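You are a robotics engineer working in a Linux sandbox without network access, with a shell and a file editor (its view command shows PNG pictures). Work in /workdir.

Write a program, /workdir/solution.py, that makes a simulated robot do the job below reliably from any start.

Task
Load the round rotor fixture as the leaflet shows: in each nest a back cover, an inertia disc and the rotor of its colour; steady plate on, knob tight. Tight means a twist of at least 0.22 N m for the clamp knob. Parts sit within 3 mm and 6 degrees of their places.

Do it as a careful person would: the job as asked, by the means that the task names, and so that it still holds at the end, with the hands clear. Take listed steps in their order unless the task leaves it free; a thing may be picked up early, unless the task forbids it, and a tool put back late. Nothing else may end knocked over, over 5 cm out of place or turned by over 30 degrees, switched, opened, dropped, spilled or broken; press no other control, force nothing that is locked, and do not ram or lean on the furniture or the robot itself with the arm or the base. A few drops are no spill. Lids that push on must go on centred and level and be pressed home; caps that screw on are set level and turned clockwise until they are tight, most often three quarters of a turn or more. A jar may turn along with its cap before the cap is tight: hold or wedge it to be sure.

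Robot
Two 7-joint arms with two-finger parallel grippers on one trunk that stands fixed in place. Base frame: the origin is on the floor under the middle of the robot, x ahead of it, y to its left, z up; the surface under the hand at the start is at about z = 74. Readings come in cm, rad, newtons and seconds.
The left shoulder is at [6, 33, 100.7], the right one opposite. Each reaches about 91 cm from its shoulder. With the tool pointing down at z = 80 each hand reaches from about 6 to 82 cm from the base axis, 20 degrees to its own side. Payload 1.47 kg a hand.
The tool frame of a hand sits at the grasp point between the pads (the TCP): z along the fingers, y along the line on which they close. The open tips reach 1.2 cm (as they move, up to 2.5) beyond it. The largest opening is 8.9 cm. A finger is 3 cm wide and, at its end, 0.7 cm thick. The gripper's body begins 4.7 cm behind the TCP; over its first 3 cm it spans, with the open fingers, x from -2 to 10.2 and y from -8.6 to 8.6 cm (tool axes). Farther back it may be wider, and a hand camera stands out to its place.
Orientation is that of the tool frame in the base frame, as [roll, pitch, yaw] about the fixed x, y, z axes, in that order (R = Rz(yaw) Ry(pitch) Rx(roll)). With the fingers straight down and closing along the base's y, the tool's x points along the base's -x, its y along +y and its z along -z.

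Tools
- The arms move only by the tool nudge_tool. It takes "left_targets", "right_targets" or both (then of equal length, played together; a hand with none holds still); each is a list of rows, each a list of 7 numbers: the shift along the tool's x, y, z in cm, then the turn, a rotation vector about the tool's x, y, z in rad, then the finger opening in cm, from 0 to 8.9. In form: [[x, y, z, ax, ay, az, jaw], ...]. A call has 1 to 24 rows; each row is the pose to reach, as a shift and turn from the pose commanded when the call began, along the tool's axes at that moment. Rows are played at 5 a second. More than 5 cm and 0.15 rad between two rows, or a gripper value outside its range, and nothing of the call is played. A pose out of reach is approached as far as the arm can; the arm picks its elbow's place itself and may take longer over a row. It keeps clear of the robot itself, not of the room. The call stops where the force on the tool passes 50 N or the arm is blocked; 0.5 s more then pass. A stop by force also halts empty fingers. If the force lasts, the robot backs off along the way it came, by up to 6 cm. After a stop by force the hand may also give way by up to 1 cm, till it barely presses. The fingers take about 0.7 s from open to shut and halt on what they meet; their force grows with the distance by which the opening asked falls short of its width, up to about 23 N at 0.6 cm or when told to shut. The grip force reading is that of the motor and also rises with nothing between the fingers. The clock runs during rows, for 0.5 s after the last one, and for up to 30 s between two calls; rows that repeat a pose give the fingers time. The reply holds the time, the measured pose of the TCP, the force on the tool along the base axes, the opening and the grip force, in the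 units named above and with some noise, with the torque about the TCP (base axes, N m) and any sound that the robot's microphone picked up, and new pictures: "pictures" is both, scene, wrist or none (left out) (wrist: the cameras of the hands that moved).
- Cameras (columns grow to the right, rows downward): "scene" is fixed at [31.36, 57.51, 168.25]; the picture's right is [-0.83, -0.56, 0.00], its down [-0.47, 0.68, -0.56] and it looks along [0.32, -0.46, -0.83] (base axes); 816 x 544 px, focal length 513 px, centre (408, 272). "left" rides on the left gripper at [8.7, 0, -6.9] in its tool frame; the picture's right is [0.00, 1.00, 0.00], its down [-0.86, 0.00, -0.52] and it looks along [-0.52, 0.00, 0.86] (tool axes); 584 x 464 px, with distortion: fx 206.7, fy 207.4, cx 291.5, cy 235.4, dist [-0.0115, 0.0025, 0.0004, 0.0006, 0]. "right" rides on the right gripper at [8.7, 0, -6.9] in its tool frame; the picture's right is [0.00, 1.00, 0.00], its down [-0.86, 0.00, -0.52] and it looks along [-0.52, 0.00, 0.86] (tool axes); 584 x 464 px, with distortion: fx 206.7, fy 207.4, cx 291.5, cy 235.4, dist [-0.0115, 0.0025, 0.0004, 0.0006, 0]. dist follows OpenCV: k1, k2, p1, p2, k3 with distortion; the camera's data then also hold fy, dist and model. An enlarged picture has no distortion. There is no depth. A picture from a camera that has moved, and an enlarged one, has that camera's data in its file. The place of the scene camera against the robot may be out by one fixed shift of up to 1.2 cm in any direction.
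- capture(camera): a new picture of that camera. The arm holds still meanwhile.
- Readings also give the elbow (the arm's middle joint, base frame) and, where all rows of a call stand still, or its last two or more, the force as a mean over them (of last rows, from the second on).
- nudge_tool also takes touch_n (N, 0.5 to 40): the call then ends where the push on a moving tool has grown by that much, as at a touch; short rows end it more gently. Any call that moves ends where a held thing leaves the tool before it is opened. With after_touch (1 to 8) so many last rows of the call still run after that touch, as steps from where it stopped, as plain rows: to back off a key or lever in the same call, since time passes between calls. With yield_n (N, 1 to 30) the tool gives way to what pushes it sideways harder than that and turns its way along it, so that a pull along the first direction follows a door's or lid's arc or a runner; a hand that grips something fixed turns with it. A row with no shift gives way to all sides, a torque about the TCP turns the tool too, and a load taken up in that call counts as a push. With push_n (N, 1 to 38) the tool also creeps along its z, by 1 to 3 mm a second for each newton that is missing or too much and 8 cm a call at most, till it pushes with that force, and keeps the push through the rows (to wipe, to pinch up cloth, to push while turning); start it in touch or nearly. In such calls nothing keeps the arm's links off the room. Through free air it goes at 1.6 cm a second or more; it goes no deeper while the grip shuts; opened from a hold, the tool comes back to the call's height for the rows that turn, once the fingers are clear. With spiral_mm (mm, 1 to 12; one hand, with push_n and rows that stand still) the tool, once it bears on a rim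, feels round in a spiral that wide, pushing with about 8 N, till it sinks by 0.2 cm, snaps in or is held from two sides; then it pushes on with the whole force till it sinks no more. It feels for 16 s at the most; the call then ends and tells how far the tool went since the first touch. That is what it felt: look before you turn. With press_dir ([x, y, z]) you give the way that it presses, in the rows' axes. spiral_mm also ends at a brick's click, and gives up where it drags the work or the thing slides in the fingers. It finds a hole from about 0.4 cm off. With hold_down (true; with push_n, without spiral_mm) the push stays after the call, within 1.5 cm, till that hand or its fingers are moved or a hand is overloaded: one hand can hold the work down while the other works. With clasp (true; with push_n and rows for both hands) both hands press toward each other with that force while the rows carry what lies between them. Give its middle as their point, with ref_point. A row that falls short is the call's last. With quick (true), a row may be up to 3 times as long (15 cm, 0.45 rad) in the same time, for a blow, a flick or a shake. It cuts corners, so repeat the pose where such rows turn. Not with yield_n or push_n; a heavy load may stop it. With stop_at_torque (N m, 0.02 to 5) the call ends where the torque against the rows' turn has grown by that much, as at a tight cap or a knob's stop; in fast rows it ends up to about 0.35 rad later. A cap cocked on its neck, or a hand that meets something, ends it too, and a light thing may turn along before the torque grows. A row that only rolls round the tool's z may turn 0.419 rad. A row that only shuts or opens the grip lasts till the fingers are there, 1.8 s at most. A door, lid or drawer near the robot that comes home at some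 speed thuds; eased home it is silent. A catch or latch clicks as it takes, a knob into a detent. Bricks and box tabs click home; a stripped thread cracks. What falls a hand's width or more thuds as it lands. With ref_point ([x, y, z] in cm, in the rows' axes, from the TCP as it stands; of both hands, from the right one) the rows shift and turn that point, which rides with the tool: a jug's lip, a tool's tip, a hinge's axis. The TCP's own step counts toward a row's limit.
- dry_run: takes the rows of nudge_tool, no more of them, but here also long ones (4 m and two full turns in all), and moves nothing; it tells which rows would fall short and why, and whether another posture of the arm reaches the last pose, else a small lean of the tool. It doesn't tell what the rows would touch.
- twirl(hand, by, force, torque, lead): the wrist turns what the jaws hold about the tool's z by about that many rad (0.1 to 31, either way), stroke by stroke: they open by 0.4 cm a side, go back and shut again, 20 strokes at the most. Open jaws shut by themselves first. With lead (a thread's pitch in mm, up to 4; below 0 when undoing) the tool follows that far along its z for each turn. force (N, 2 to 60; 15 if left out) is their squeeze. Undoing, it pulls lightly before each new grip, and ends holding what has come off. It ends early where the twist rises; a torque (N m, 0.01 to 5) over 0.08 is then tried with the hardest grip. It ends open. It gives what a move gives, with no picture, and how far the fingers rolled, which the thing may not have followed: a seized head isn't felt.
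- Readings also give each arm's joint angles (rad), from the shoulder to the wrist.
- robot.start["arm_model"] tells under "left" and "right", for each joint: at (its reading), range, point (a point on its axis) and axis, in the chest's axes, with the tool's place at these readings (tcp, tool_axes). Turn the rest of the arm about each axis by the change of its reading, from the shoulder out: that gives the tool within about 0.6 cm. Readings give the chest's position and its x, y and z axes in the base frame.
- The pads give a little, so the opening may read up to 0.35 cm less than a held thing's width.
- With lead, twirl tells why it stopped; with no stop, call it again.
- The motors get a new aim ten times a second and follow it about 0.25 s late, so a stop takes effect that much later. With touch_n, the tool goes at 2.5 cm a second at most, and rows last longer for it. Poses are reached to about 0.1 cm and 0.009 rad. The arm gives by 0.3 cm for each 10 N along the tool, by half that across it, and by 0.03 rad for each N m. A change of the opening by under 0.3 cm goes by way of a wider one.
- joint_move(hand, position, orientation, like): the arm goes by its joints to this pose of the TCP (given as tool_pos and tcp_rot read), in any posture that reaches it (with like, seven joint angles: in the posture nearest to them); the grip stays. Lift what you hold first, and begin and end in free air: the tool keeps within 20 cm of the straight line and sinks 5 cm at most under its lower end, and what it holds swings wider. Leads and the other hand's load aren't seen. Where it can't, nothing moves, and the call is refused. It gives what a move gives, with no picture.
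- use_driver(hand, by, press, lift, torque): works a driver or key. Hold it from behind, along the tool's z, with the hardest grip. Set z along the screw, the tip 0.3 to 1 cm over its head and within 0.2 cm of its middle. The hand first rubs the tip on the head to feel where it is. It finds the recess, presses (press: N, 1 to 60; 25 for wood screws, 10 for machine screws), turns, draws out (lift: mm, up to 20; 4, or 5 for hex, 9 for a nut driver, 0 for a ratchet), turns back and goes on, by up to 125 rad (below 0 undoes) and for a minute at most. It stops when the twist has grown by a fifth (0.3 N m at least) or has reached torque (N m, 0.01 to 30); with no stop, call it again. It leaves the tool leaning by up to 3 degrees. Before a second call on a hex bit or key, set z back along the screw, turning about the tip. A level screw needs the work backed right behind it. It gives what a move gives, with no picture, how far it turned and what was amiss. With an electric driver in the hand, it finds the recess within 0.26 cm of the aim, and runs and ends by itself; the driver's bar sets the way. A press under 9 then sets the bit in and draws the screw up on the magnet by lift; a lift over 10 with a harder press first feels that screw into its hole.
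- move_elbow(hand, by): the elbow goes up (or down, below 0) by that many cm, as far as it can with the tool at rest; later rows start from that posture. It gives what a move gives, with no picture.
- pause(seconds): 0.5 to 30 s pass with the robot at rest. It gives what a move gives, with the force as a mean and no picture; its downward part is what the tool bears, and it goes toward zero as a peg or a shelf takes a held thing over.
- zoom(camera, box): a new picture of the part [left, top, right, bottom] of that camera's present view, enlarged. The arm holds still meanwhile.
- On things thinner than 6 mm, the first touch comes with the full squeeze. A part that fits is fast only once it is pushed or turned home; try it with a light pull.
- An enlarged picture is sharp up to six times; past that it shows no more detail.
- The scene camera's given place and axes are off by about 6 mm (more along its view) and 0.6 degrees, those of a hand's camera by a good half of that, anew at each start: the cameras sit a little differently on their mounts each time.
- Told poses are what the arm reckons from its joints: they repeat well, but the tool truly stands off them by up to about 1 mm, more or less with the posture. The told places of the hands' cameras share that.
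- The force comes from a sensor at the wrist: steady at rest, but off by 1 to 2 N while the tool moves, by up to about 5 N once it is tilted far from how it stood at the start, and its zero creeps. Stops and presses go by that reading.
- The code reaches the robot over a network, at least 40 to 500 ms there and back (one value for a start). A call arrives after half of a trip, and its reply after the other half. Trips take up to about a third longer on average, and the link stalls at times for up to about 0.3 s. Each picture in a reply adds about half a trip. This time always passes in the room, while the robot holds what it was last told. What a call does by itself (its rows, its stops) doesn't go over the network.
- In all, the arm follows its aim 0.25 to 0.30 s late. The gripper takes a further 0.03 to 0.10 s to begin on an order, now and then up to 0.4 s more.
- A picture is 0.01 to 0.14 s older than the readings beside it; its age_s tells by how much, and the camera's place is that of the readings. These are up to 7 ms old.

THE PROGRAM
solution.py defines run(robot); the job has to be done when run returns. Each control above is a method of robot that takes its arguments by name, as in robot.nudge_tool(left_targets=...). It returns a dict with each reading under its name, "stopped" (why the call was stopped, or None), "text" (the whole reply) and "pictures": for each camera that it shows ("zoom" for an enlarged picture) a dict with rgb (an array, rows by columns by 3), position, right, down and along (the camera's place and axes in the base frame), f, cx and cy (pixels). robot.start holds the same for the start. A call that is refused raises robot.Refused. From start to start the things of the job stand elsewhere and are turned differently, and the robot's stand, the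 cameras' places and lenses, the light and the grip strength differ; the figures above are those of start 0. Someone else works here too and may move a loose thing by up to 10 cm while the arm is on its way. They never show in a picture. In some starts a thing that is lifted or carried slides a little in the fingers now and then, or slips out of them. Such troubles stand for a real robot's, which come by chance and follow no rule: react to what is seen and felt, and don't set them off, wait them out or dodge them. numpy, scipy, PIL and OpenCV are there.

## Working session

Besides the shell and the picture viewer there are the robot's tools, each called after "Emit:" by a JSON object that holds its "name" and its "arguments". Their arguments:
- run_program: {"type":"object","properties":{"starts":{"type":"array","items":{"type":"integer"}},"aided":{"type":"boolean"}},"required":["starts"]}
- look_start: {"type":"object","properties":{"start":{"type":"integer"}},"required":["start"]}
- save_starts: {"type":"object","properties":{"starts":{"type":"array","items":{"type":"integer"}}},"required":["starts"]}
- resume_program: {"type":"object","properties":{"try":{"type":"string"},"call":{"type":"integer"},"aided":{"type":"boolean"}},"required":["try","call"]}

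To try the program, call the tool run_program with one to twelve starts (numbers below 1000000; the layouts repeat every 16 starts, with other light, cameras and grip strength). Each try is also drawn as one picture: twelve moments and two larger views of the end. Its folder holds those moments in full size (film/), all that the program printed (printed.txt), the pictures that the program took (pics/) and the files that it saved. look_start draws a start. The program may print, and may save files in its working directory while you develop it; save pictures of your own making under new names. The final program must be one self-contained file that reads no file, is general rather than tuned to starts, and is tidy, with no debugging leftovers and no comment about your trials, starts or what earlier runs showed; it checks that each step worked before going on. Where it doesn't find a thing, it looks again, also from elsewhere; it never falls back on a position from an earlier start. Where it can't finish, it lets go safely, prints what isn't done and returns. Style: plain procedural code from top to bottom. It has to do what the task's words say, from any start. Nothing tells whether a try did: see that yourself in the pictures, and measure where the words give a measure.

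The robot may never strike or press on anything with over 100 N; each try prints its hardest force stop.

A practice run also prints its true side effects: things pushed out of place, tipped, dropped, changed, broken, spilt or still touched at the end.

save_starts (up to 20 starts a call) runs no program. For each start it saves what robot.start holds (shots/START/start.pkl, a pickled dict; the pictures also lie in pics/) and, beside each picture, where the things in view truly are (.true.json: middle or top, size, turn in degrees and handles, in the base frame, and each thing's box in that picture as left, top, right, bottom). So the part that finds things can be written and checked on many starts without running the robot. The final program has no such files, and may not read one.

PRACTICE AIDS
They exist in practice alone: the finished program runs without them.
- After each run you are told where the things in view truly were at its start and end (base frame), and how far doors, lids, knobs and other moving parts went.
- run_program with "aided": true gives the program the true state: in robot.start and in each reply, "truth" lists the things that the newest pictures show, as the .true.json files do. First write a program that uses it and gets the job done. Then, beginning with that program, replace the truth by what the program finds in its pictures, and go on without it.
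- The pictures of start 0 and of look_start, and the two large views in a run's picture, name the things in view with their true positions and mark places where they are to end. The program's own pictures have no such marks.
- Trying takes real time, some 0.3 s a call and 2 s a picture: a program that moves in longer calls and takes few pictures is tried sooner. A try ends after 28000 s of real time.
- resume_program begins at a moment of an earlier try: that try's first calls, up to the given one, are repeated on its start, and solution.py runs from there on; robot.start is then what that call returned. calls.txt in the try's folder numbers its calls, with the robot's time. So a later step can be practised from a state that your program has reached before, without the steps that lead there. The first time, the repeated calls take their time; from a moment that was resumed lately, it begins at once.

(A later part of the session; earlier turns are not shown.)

View /workdir/runs/002_start0/pics/001_zoom.png

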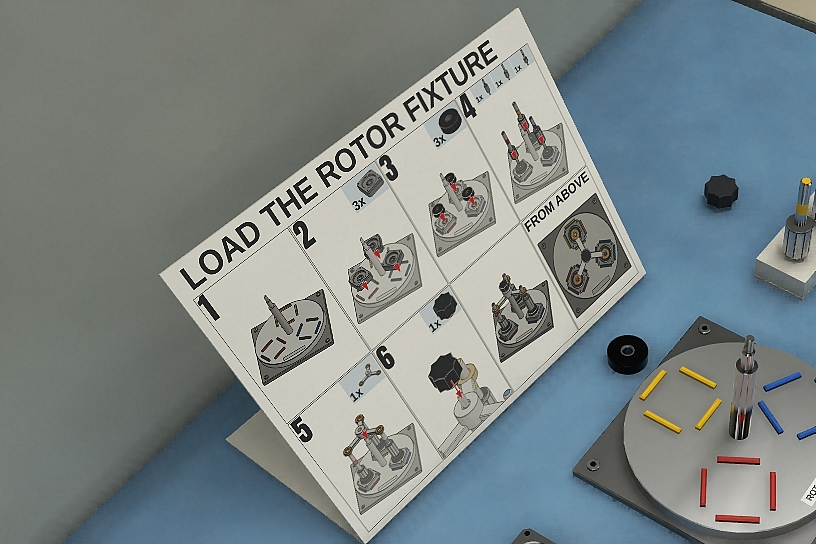

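View /workdir/runs/002_start0/pics/007_zoom.png

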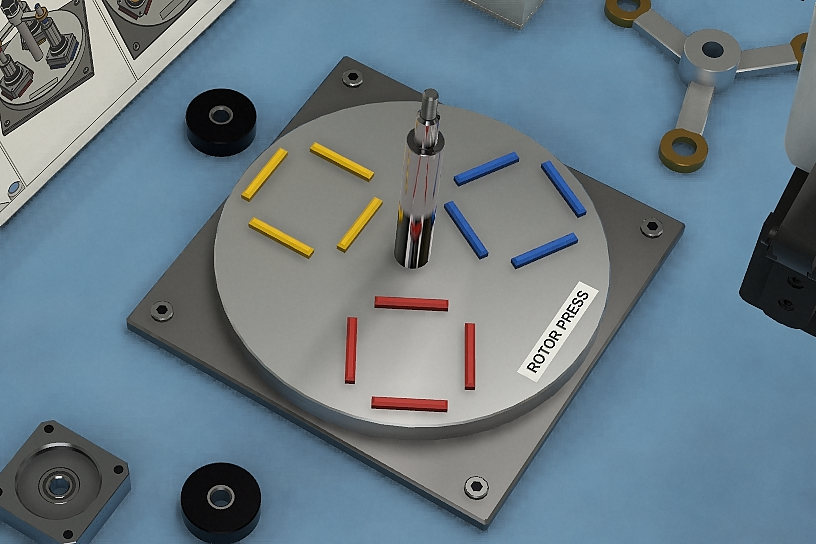

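View /workdir/runs/002_start0/pics/008_zoom.png

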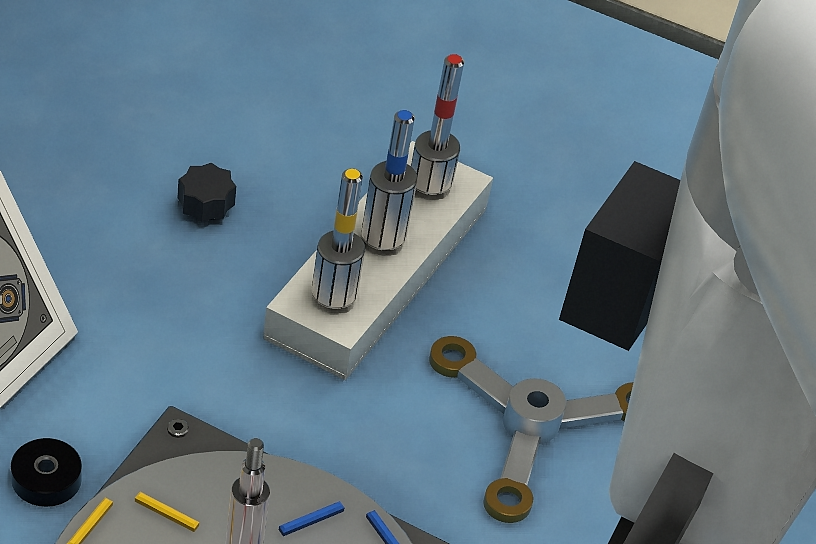

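View /workdir/runs/002_start0/pics/009_zoom.png

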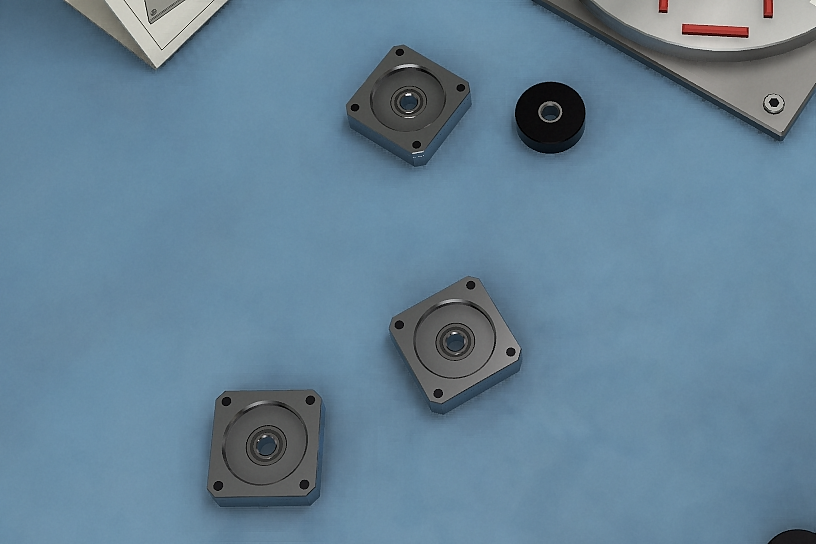

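```bash
cd /workdir && cat > show_truth.py <<'EOF'
import json, pickle, sys
for s in range(16):
    t = {}
    st = pickle.load(open(f'shots/{s}/start.pkl','rb'))
    seen=[]
    for c in ('scene','left','right'):
        for th in json.load(open(f'shots/{s}/pics/000_{c}.true.json'))['things']:
            k=(th['name'],tuple(th['centre']))
            t.setdefault(k,(th,[]))[1].append(c[0])
    print('start',s, st['left_tool_pos'], st['right_tool_pos'], st['chest position'], st['pictures']['scene']['position'], st['pictures']['scene']['f'], st['pictures']['left']['f'], st['pictures']['right']['f'])
    for k,(th,c) in sorted(t.items()):
        print('   ',th['name'],th['centre'],th['size'],th['yaw'],th['tilt'],th['foot_top_z'],''.join(c))
EOF
python3 show_truth.py; python3 - <<'EOF'
from PIL import Image
for g in range(4):
    W=Image.new('RGB',(1632,1088))
    for i in range(4):
        W.paste(Image.open(f'/workdir/shots/{g*4+i}/pics/000_scene.png'),((i%2)*816,(i//2)*544))
    W.save(f'/tmp/sheet{g}.png')
EOF
```

```text
start 0 [35.84, 15.68, 116.46] [35.4, -16.7, 118.64] [0.01, 0.0, 100.71] [ 31.36  57.51 168.25] 512.8 206.7 206.7
    blue banded short rotor [65.1, -28.3, 80.8] [2.9, 2.9, 12.5] -92.0 0 [74.6, 87.1] slr
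    clamp knob [77.3, -27.2, 75.2] [3.5, 3.5, 2.4] -112.0 0 [74.0, 76.4] slr
    red banded short rotor [64.9, -34.3, 80.8] [2.9, 2.9, 12.5] -92.0 0 [74.6, 87.1] slr
    small back cover [55.7, 33.1, 74.9] [5.7, 5.7, 1.8] -116.0 0 [74.0, 75.8] slr
    small back cover [60.7, 43.3, 74.9] [5.7, 5.7, 1.8] -56.0 0 [74.0, 75.8] slr
    small back cover [66.7, 22.5, 74.9] [5.7, 5.7, 1.8] -89.0 0 [74.0, 75.8] slr
    small inertia disc [33.9, 33.3, 74.7] [4.2, 4.2, 1.4] 99.0 0 [74.0, 75.4] slr
    small inertia disc [59.3, 18.4, 74.7] [4.2, 4.2, 1.4] -73.0 0 [74.0, 75.4] slr
    small inertia disc [73.4, -2.6, 74.7] [4.2, 4.2, 1.4] -49.0 0 [74.0, 75.4] slr
    steady plate [50.9, -20.8, 75.1] [14.2, 12.7, 2.2] 14.0 0 [74.0, 76.2] slr
    yellow banded short rotor [65.3, -22.3, 80.8] [2.9, 2.9, 12.5] -92.0 0 [74.6, 87.1] slr
start 1 [36.46, 14.25, 117.42] [33.66, -61.97, 113.41] [-0.01, -0.0, 100.7] [ -4.56 134.96 189.92] 747.3 206.7 206.7
    blue banded short rotor [67.1, -35.2, 80.8] [2.9, 2.9, 12.5] -104.0 0 [74.6, 87.1] slr
    clamp knob [43.4, -17.6, 75.2] [3.5, 3.5, 2.4] -68.0 0 [74.0, 76.4] slr
    red banded short rotor [65.7, -41.0, 80.8] [2.9, 2.9, 12.5] -104.0 0 [74.6, 87.1] slr
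    small back cover [38.9, 39.5, 74.9] [5.7, 5.7, 1.8] -162.0 0 [74.0, 75.8] slr
    small back cover [42.4, 14.3, 74.9] [5.7, 5.7, 1.8] -84.0 0 [74.0, 75.8] slr
    small back cover [57.2, 14.2, 74.9] [5.7, 5.7, 1.8] -102.0 0 [74.0, 75.8] slr
    small inertia disc [39.6, 3.9, 74.7] [4.2, 4.2, 1.4] 141.0 0 [74.0, 75.4] slr
    small inertia disc [63.3, 38.2, 74.7] [4.2, 4.2, 1.4] 128.0 0 [74.0, 75.4] slr
    small inertia disc [67.9, 21.2, 74.7] [4.2, 4.2, 1.4] -87.0 0 [74.0, 75.4] slr
    steady plate [44.3, -38.5, 75.1] [14.2, 12.7, 2.2] -119.0 0 [74.0, 76.2] slr
    yellow banded short rotor [68.6, -29.4, 80.8] [2.9, 2.9, 12.5] -104.0 0 [74.6, 87.1] slr
start 2 [37.63, 10.82, 110.23] [40.08, -23.08, 110.67] [0.0, 0.01, 100.7] [ 27.42 -80.84 191.79] 688.9 206.7 206.7
    blue banded short rotor [70.7, -30.1, 80.8] [2.9, 2.9, 12.5] -99.0 0 [74.6, 87.1] slr
    clamp knob [42.0, -39.5, 75.2] [3.5, 3.5, 2.4] 14.0 0 [74.0, 76.4] slr
    red banded short rotor [69.8, -36.0, 80.8] [2.9, 2.9, 12.5] -99.0 0 [74.6, 87.1] slr
    small back cover [57.2, 15.0, 74.9] [5.7, 5.7, 1.8] -78.0 0 [74.0, 75.8] slr
    small back cover [60.9, 41.7, 74.9] [5.7, 5.7, 1.8] -160.0 0 [74.0, 75.8] slr
    small back cover [62.2, 27.2, 74.9] [5.7, 5.7, 1.8] 72.0 0 [74.0, 75.8] slr
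    small inertia disc [68.5, 13.5, 74.7] [4.2, 4.2, 1.4] -82.0 0 [74.0, 75.4] slr
    small inertia disc [71.9, 31.3, 74.7] [4.2, 4.2, 1.4] 147.0 0 [74.0, 75.4] slr
    small inertia disc [77.1, 7.1, 74.7] [4.2, 4.2, 1.4] 101.0 0 [74.0, 75.4] slr
    steady plate [50.9, -26.7, 75.1] [14.2, 12.7, 2.2] -168.0 0 [74.0, 76.2] slr
    yellow banded short rotor [71.6, -24.2, 80.8] [2.9, 2.9, 12.5] -99.0 0 [74.6, 87.1] slr
start 3 [36.77, 13.47, 116.39] [43.71, -24.87, 110.4] [-0.01, -0.0, 100.69] [ 35.31  75.39 146.27] 555.4 206.7 206.7
    blue banded short rotor [69.3, -28.1, 80.8] [2.9, 2.9, 12.5] -82.0 0 [74.6, 87.1] slr
    clamp knob [48.5, -36.0, 75.2] [3.5, 3.5, 2.4] 3.0 0 [74.0, 76.4] slr
    red banded short rotor [70.1, -34.1, 80.8] [2.9, 2.9, 12.5] -82.0 0 [74.6, 87.1] slr
    short rotor holder [69.3, -28.1, 75.4] [18.0, 6.0, 2.9] -82.0 0 [74.0, 76.9] slr
    small back cover [43.2, 18.9, 74.9] [5.7, 5.7, 1.8] -112.0 0 [74.0, 75.8] slr
    small back cover [49.3, 32.2, 74.9] [5.7, 5.7, 1.8] -88.0 0 [74.0, 75.8] slr
    small back cover [52.7, 20.4, 74.9] [5.7, 5.7, 1.8] -72.0 0 [74.0, 75.8] slr
    small inertia disc [42.1, 5.7, 74.7] [4.2, 4.2, 1.4] -45.0 0 [74.0, 75.4] slr
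    small inertia disc [63.5, 20.9, 74.7] [4.2, 4.2, 1.4] -109.0 0 [74.0, 75.4] slr
    small inertia disc [63.5, 39.3, 74.7] [4.2, 4.2, 1.4] 121.0 0 [74.0, 75.4] slr
    steady plate [36.9, -12.8, 75.1] [14.2, 12.7, 2.2] 145.0 0 [74.0, 76.2] slr
    yellow banded short rotor [68.5, -22.2, 80.8] [2.9, 2.9, 12.5] -82.0 0 [74.6, 87.1] slr
start 4 [37.45, 11.37, 110.1] [33.73, -61.95, 115.47] [0.0, 0.01, 100.7] [  9.44  63.45 208.68] 712.1 206.7 206.7
    blue banded short rotor [70.0, -28.1, 80.8] [2.9, 2.9, 12.5] -88.0 0 [74.6, 87.1] slr
    clamp knob [54.2, -42.6, 75.2] [3.5, 3.5, 2.4] 173.0 0 [74.0, 76.4] slr
    red banded short rotor [70.2, -34.1, 80.8] [2.9, 2.9, 12.5] -88.0 0 [74.6, 87.1] slr
    small back cover [51.7, 43.1, 74.9] [5.7, 5.7, 1.8] 128.0 0 [74.0, 75.8] slr
    small back cover [52.2, 18.3, 74.9] [5.7, 5.7, 1.8] -62.0 0 [74.0, 75.8] slr
    small back cover [68.3, 27.1, 74.9] [5.7, 5.7, 1.8] -148.0 0 [74.0, 75.8] slr
    small inertia disc [54.4, 32.9, 74.7] [4.2, 4.2, 1.4] -17.0 0 [74.0, 75.4] slr
    small inertia disc [64.2, 17.7, 74.7] [4.2, 4.2, 1.4] -61.0 0 [74.0, 75.4] slr
    small inertia disc [71.9, 18.1, 74.7] [4.2, 4.2, 1.4] -59.0 0 [74.0, 75.4] slr
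    steady plate [34.4, -25.7, 75.1] [14.2, 12.7, 2.2] 127.0 0 [74.0, 76.2] slr
    yellow banded short rotor [69.7, -22.1, 80.8] [2.9, 2.9, 12.5] -88.0 0 [74.6, 87.1] slr
start 5 [36.56, 14.13, 111.78] [34.58, -18.41, 112.92] [-0.0, -0.0, 100.69] [ 22.82  76.43 148.85] 544.4 206.7 206.7
    blue banded short rotor [67.3, -22.6, 80.8] [2.9, 2.9, 12.5] -74.0 0 [74.6, 87.1] slr
    clamp knob [55.6, -48.2, 75.2] [3.5, 3.5, 2.4] 38.0 0 [74.0, 76.4] slr
    red banded short rotor [68.9, -28.4, 80.8] [2.9, 2.9, 12.5] -74.0 0 [74.6, 87.1] slr
    small back cover [51.6, 20.1, 74.9] [5.7, 5.7, 1.8] -84.0 0 [74.0, 75.8] slr
    small back cover [52.1, 32.0, 74.9] [5.7, 5.7, 1.8] -68.0 0 [74.0, 75.8] slr
    small back cover [54.1, 45.3, 74.9] [5.7, 5.7, 1.8] -9.0 0 [74.0, 75.8] slr
    small inertia disc [37.0, 35.4, 74.7] [4.2, 4.2, 1.4] 134.0 0 [74.0, 75.4] slr
    small inertia disc [66.9, 19.2, 74.7] [4.2, 4.2, 1.4] -170.0 0 [74.0, 75.4] slr
    small inertia disc [72.9, 27.7, 74.7] [4.2, 4.2, 1.4] -121.0 0 [74.0, 75.4] slr
    steady plate [47.5, -28.9, 75.1] [14.2, 12.7, 2.2] 29.0 0 [74.0, 76.2] slr
    yellow banded short rotor [65.7, -16.8, 80.8] [2.9, 2.9, 12.5] -74.0 0 [74.6, 87.1] slr
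start 6 [36.58, 14.24, 116.73] [32.38, -63.14, 117.29] [-0.01, 0.01, 100.71] [ 52.77 -80.21 176.25] 552.5 206.7 206.7
    blue banded short rotor [75.0, -32.8, 80.8] [2.9, 2.9, 12.5] -103.0 0 [74.6, 87.1] slr
    clamp knob [56.1, -49.8, 75.2] [3.5, 3.5, 2.4] -138.0 0 [74.0, 76.4] slr
    red banded short rotor [73.7, -38.7, 80.8] [2.9, 2.9, 12.5] -103.0 0 [74.6, 87.1] slr
    small back cover [54.0, 13.2, 74.9] [5.7, 5.7, 1.8] -92.0 0 [74.0, 75.8] slr
    small back cover [54.8, 23.9, 74.9] [5.7, 5.7, 1.8] 113.0 0 [74.0, 75.8] slr
    small back cover [72.4, 38.4, 74.9] [5.7, 5.7, 1.8] -176.0 0 [74.0, 75.8] slr
    small inertia disc [49.4, 39.2, 74.7] [4.2, 4.2, 1.4] 154.0 0 [74.0, 75.4] slr
    small inertia disc [66.5, 27.3, 74.7] [4.2, 4.2, 1.4] -97.0 0 [74.0, 75.4] slr
    small inertia disc [67.6, 14.6, 74.7] [4.2, 4.2, 1.4] -59.0 0 [74.0, 75.4] slr
    steady plate [55.2, -24.8, 75.1] [14.2, 12.7, 2.2] 106.0 0 [74.0, 76.2] slr
    yellow banded short rotor [76.4, -27.0, 80.8] [2.9, 2.9, 12.5] -103.0 0 [74.6, 87.1] slr
start 7 [37.58, 11.11, 113.04] [30.86, -64.41, 115.96] [0.03, -0.0, 100.7] [  -3.43 -122.34  224.54] 747.3 206.7 206.7
    blue banded short rotor [65.2, -32.4, 80.8] [2.9, 2.9, 12.5] -70.0 0 [74.6, 87.1] slr
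    clamp knob [69.8, -49.1, 75.2] [3.5, 3.5, 2.4] 30.0 0 [74.0, 76.4] slr
    red banded short rotor [67.2, -38.1, 80.8] [2.9, 2.9, 12.5] -70.0 0 [74.6, 87.1] slr
    small back cover [54.4, 9.2, 74.9] [5.7, 5.7, 1.8] 22.0 0 [74.0, 75.8] slr
    small back cover [63.7, 30.6, 74.9] [5.7, 5.7, 1.8] 16.0 0 [74.0, 75.8] slr
    small back cover [63.9, 8.9, 74.9] [5.7, 5.7, 1.8] -65.0 0 [74.0, 75.8] slr
    small inertia disc [42.1, 28.3, 74.7] [4.2, 4.2, 1.4] -139.0 0 [74.0, 75.4] slr
    small inertia disc [66.1, 20.6, 74.7] [4.2, 4.2, 1.4] -70.0 0 [74.0, 75.4] slr
    small inertia disc [74.3, 12.3, 74.7] [4.2, 4.2, 1.4] -162.0 0 [74.0, 75.4] slr
    steady plate [40.5, -31.5, 75.1] [14.2, 12.7, 2.2] 54.0 0 [74.0, 76.2] slr
    yellow banded short rotor [63.1, -26.8, 80.8] [2.9, 2.9, 12.5] -70.0 0 [74.6, 87.1] slr
start 8 [36.01, 15.42, 114.45] [34.17, -61.48, 113.9] [0.0, -0.01, 100.71] [ 31.49  53.93 170.02] 563.5 206.7 206.7
    blue banded short rotor [74.0, -29.6, 80.8] [2.9, 2.9, 12.5] -70.0 0 [74.6, 87.1] slr
    clamp knob [59.8, -20.6, 75.2] [3.5, 3.5, 2.4] -92.0 0 [74.0, 76.4] slr
    red banded short rotor [76.0, -35.3, 80.8] [2.9, 2.9, 12.5] -70.0 0 [74.6, 87.1] slr
    small back cover [51.7, 13.6, 74.9] [5.7, 5.7, 1.8] -92.0 0 [74.0, 75.8] slr
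    small back cover [59.4, 32.2, 74.9] [5.7, 5.7, 1.8] -100.0 0 [74.0, 75.8] slr
    small back cover [66.2, 13.9, 74.9] [5.7, 5.7, 1.8] -130.0 0 [74.0, 75.8] slr
    small inertia disc [45.7, -10.8, 74.7] [4.2, 4.2, 1.4] 175.0 0 [74.0, 75.4] slr
    small inertia disc [74.4, 25.3, 74.7] [4.2, 4.2, 1.4] -119.0 0 [74.0, 75.4] slr
    small inertia disc [77.2, 34.1, 74.7] [4.2, 4.2, 1.4] 170.0 0 [74.0, 75.4] slr
    steady plate [44.9, -25.9, 75.1] [14.2, 12.7, 2.2] 68.0 0 [74.0, 76.2] slr
    yellow banded short rotor [71.9, -24.0, 80.8] [2.9, 2.9, 12.5] -70.0 0 [74.6, 87.1] slr
start 9 [36.58, 14.04, 117.16] [35.43, -16.67, 117.13] [-0.01, 0.01, 100.71] [ 21.05  55.64 158.04] 584.5 206.7 206.7
    blue banded short rotor [63.4, -27.5, 80.8] [2.9, 2.9, 12.5] -80.0 0 [74.6, 87.1] slr
    clamp knob [60.3, -42.4, 75.2] [3.5, 3.5, 2.4] 20.0 0 [74.0, 76.4] slr
    red banded short rotor [64.5, -33.4, 80.8] [2.9, 2.9, 12.5] -80.0 0 [74.6, 87.1] slr
    small back cover [46.4, 22.0, 74.9] [5.7, 5.7, 1.8] -81.0 0 [74.0, 75.8] slr
    small back cover [59.2, 35.4, 74.9] [5.7, 5.7, 1.8] 175.0 0 [74.0, 75.8] slr
    small back cover [67.6, 15.5, 74.9] [5.7, 5.7, 1.8] -60.0 0 [74.0, 75.8] slr
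    small inertia disc [34.3, 22.7, 74.7] [4.2, 4.2, 1.4] -148.0 0 [74.0, 75.4] slr
    small inertia disc [56.9, 12.2, 74.7] [4.2, 4.2, 1.4] 106.0 0 [74.0, 75.4] slr
    small inertia disc [69.1, 25.9, 74.7] [4.2, 4.2, 1.4] -122.0 0 [74.0, 75.4] slr
    steady plate [42.4, -27.1, 75.1] [14.2, 12.7, 2.2] 165.0 0 [74.0, 76.2] slr
    yellow banded short rotor [62.3, -21.6, 80.8] [2.9, 2.9, 12.5] -80.0 0 [74.6, 87.1] slr
start 10 [39.39, 24.18, 109.55] [38.57, -56.36, 110.2] [-0.01, 0.0, 100.71] [-31.82 -91.51 224.83] 747.3 206.7 206.7
    blue banded short rotor [62.0, -20.0, 80.8] [2.9, 2.9, 12.5] -110.0 0 [74.6, 87.1] slr
    clamp knob [46.5, -22.2, 75.2] [3.5, 3.5, 2.4] -127.0 0 [74.0, 76.4] slr
    red banded short rotor [60.0, -25.7, 80.8] [2.9, 2.9, 12.5] -110.0 0 [74.6, 87.1] slr
    small back cover [51.8, 29.7, 74.9] [5.7, 5.7, 1.8] -116.0 0 [74.0, 75.8] slr
    small back cover [56.1, 50.6, 74.9] [5.7, 5.7, 1.8] -150.0 0 [74.0, 75.8] slr
    small back cover [72.2, 31.1, 74.9] [5.7, 5.7, 1.8] -103.0 0 [74.0, 75.8] slr
    small inertia disc [44.9, 51.5, 74.7] [4.2, 4.2, 1.4] 15.0 0 [74.0, 75.4] slr
    small inertia disc [60.6, 28.7, 74.7] [4.2, 4.2, 1.4] -57.0 0 [74.0, 75.4] slr
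    small inertia disc [73.4, 20.1, 74.7] [4.2, 4.2, 1.4] 107.0 0 [74.0, 75.4] slr
    steady plate [46.6, -7.8, 75.1] [14.2, 12.7, 2.2] -3.0 0 [74.0, 76.2] slr
    yellow banded short rotor [64.0, -14.4, 80.8] [2.9, 2.9, 12.5] -110.0 0 [74.6, 87.1] slr
start 11 [36.02, 15.37, 118.07] [37.0, -12.74, 119.01] [-0.0, -0.0, 100.69] [ 51.61 -78.51 163.48] 518.2 206.7 206.7
    blue banded short rotor [62.1, -25.0, 80.8] [2.9, 2.9, 12.5] -100.0 0 [74.6, 87.1] slr
    clamp knob [50.5, -18.3, 75.2] [3.5, 3.5, 2.4] 7.0 0 [74.0, 76.4] slr
    red banded short rotor [61.1, -30.9, 80.8] [2.9, 2.9, 12.5] -100.0 0 [74.6, 87.1] slr
    small back cover [50.5, 23.1, 74.9] [5.7, 5.7, 1.8] -122.0 0 [74.0, 75.8] slr
    small back cover [56.4, 38.2, 74.9] [5.7, 5.7, 1.8] -78.0 0 [74.0, 75.8] slr
    small back cover [72.6, 22.5, 74.9] [5.7, 5.7, 1.8] 7.0 0 [74.0, 75.8] slr
    small inertia disc [60.1, 21.1, 74.7] [4.2, 4.2, 1.4] 178.0 0 [74.0, 75.4] slr
    small inertia disc [64.9, 29.0, 74.7] [4.2, 4.2, 1.4] -88.0 0 [74.0, 75.4] slr
    small inertia disc [65.3, 40.2, 74.7] [4.2, 4.2, 1.4] -44.0 0 [74.0, 75.4] slr
    steady plate [64.4, -45.1, 75.1] [14.2, 12.7, 2.2] -158.0 0 [74.0, 76.2] slr
    yellow banded short rotor [63.2, -19.1, 80.8] [2.9, 2.9, 12.5] -100.0 0 [74.6, 87.1] slr
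start 12 [37.02, 12.82, 116.14] [35.45, -16.63, 118.48] [-0.01, 0.02, 100.71] [ 18.33  78.97 147.04] 558.3 206.7 206.7
    blue banded short rotor [69.9, -21.5, 80.8] [2.9, 2.9, 12.5] -114.0 0 [74.6, 87.1] slr
    clamp knob [65.7, -36.6, 75.2] [3.5, 3.5, 2.4] 8.0 0 [74.0, 76.4] slr
    red banded short rotor [67.4, -27.0, 80.8] [2.9, 2.9, 12.5] -114.0 0 [74.6, 87.1] slr
    small back cover [41.8, 17.5, 74.9] [5.7, 5.7, 1.8] -83.0 0 [74.0, 75.8] slr
    small back cover [50.6, 42.8, 74.9] [5.7, 5.7, 1.8] -58.0 0 [74.0, 75.8] slr
    small back cover [52.7, 23.5, 74.9] [5.7, 5.7, 1.8] -108.0 0 [74.0, 75.8] slr
    small inertia disc [62.0, 24.6, 74.7] [4.2, 4.2, 1.4] -48.0 0 [74.0, 75.4] slr
    small inertia disc [64.2, 34.8, 74.7] [4.2, 4.2, 1.4] 124.0 0 [74.0, 75.4] slr
    small inertia disc [74.2, 12.1, 74.7] [4.2, 4.2, 1.4] -173.0 0 [74.0, 75.4] slr
    steady plate [47.3, -23.1, 75.1] [14.2, 12.7, 2.2] 63.0 0 [74.0, 76.2] slr
    yellow banded short rotor [72.4, -16.1, 80.8] [2.9, 2.9, 12.5] -114.0 0 [74.6, 87.1] slr
start 13 [34.86, 17.8, 110.83] [38.07, -57.04, 111.08] [-0.01, 0.0, 100.69] [ 13.79 -61.42 172.49] 727.8 206.7 206.7
    blue banded short rotor [64.9, -19.1, 80.8] [2.9, 2.9, 12.5] -107.0 0 [74.6, 87.1] slr
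    clamp knob [53.0, -32.6, 75.2] [3.5, 3.5, 2.4] 144.0 0 [74.0, 76.4] slr
    red banded short rotor [63.1, -24.8, 80.8] [2.9, 2.9, 12.5] -107.0 0 [74.6, 87.1] slr
    small back cover [47.5, 48.7, 74.9] [5.7, 5.7, 1.8] -24.0 0 [74.0, 75.8] slr
    small back cover [52.0, 25.5, 74.9] [5.7, 5.7, 1.8] 116.0 0 [74.0, 75.8] slr
    small back cover [58.5, 38.3, 74.9] [5.7, 5.7, 1.8] -85.0 0 [74.0, 75.8] slr
    small inertia disc [45.3, 37.3, 74.7] [4.2, 4.2, 1.4] 107.0 0 [74.0, 75.4] slr
    small inertia disc [57.2, 48.1, 74.7] [4.2, 4.2, 1.4] -103.0 0 [74.0, 75.4] slr
    small inertia disc [69.6, 29.6, 74.7] [4.2, 4.2, 1.4] 63.0 0 [74.0, 75.4] slr
    steady plate [38.3, -15.4, 75.1] [14.2, 12.7, 2.2] -46.0 0 [74.0, 76.2] slr
    yellow banded short rotor [66.6, -13.3, 80.8] [2.9, 2.9, 12.5] -107.0 0 [74.6, 87.1] slr
start 14 [38.16, 8.92, 111.67] [33.35, -20.55, 117.68] [0.01, -0.0, 100.69] [ 15.   105.37 164.81] 747.3 206.7 206.7
    blue banded short rotor [64.1, -29.0, 80.8] [2.9, 2.9, 12.5] -70.0 0 [74.6, 87.1] slr
    clamp knob [48.5, -49.5, 75.2] [3.5, 3.5, 2.4] 33.0 0 [74.0, 76.4] slr
    red banded short rotor [66.2, -34.6, 80.8] [2.9, 2.9, 12.5] -70.0 0 [74.6, 87.1] slr
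    small back cover [44.2, 17.5, 74.9] [5.7, 5.7, 1.8] -108.0 0 [74.0, 75.8] slr
    small back cover [59.6, 21.9, 74.9] [5.7, 5.7, 1.8] -135.0 0 [74.0, 75.8] slr
    small back cover [65.4, 41.5, 74.9] [5.7, 5.7, 1.8] 26.0 0 [74.0, 75.8] slr
    small inertia disc [61.3, 33.2, 74.7] [4.2, 4.2, 1.4] 58.0 0 [74.0, 75.4] slr
    small inertia disc [68.7, 20.4, 74.7] [4.2, 4.2, 1.4] 95.0 0 [74.0, 75.4] slr
    small inertia disc [75.9, -3.2, 74.7] [4.2, 4.2, 1.4] -90.0 0 [74.0, 75.4] slr
    steady plate [34.8, -8.1, 75.1] [14.2, 12.7, 2.2] 12.0 0 [74.0, 76.2] slr
    yellow banded short rotor [62.1, -23.4, 80.8] [2.9, 2.9, 12.5] -70.0 0 [74.6, 87.1] slr
start 15 [36.51, 14.03, 113.89] [33.03, -21.1, 116.09] [0.01, 0.01, 100.71] [ 21.11 -62.46 147.37] 602.6 206.7 206.7
    blue banded short rotor [69.5, -30.5, 80.8] [2.9, 2.9, 12.5] -75.0 0 [74.6, 87.1] slr
    clamp knob [54.9, -31.5, 75.2] [3.5, 3.5, 2.4] -32.0 0 [74.0, 76.4] slr
    red banded short rotor [71.0, -36.3, 80.8] [2.9, 2.9, 12.5] -75.0 0 [74.6, 87.1] slr
    small back cover [58.3, 20.0, 74.9] [5.7, 5.7, 1.8] -76.0 0 [74.0, 75.8] slr
    small back cover [60.0, 39.3, 74.9] [5.7, 5.7, 1.8] -157.0 0 [74.0, 75.8] slr
    small back cover [70.9, 29.4, 74.9] [5.7, 5.7, 1.8] -81.0 0 [74.0, 75.8] slr
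    small inertia disc [43.1, 16.0, 74.7] [4.2, 4.2, 1.4] -151.0 0 [74.0, 75.4] slr
    small inertia disc [49.8, 32.6, 74.7] [4.2, 4.2, 1.4] 136.0 0 [74.0, 75.4] slr
    small inertia disc [76.0, 11.7, 74.7] [4.2, 4.2, 1.4] -125.0 0 [74.0, 75.4] slr
    steady plate [43.4, -25.4, 75.1] [14.2, 12.7, 2.2] -96.0 0 [74.0, 76.2] slr
    yellow banded short rotor [68.0, -24.7, 80.8] [2.9, 2.9, 12.5] -75.0 0 [74.6, 87.1] slr
```

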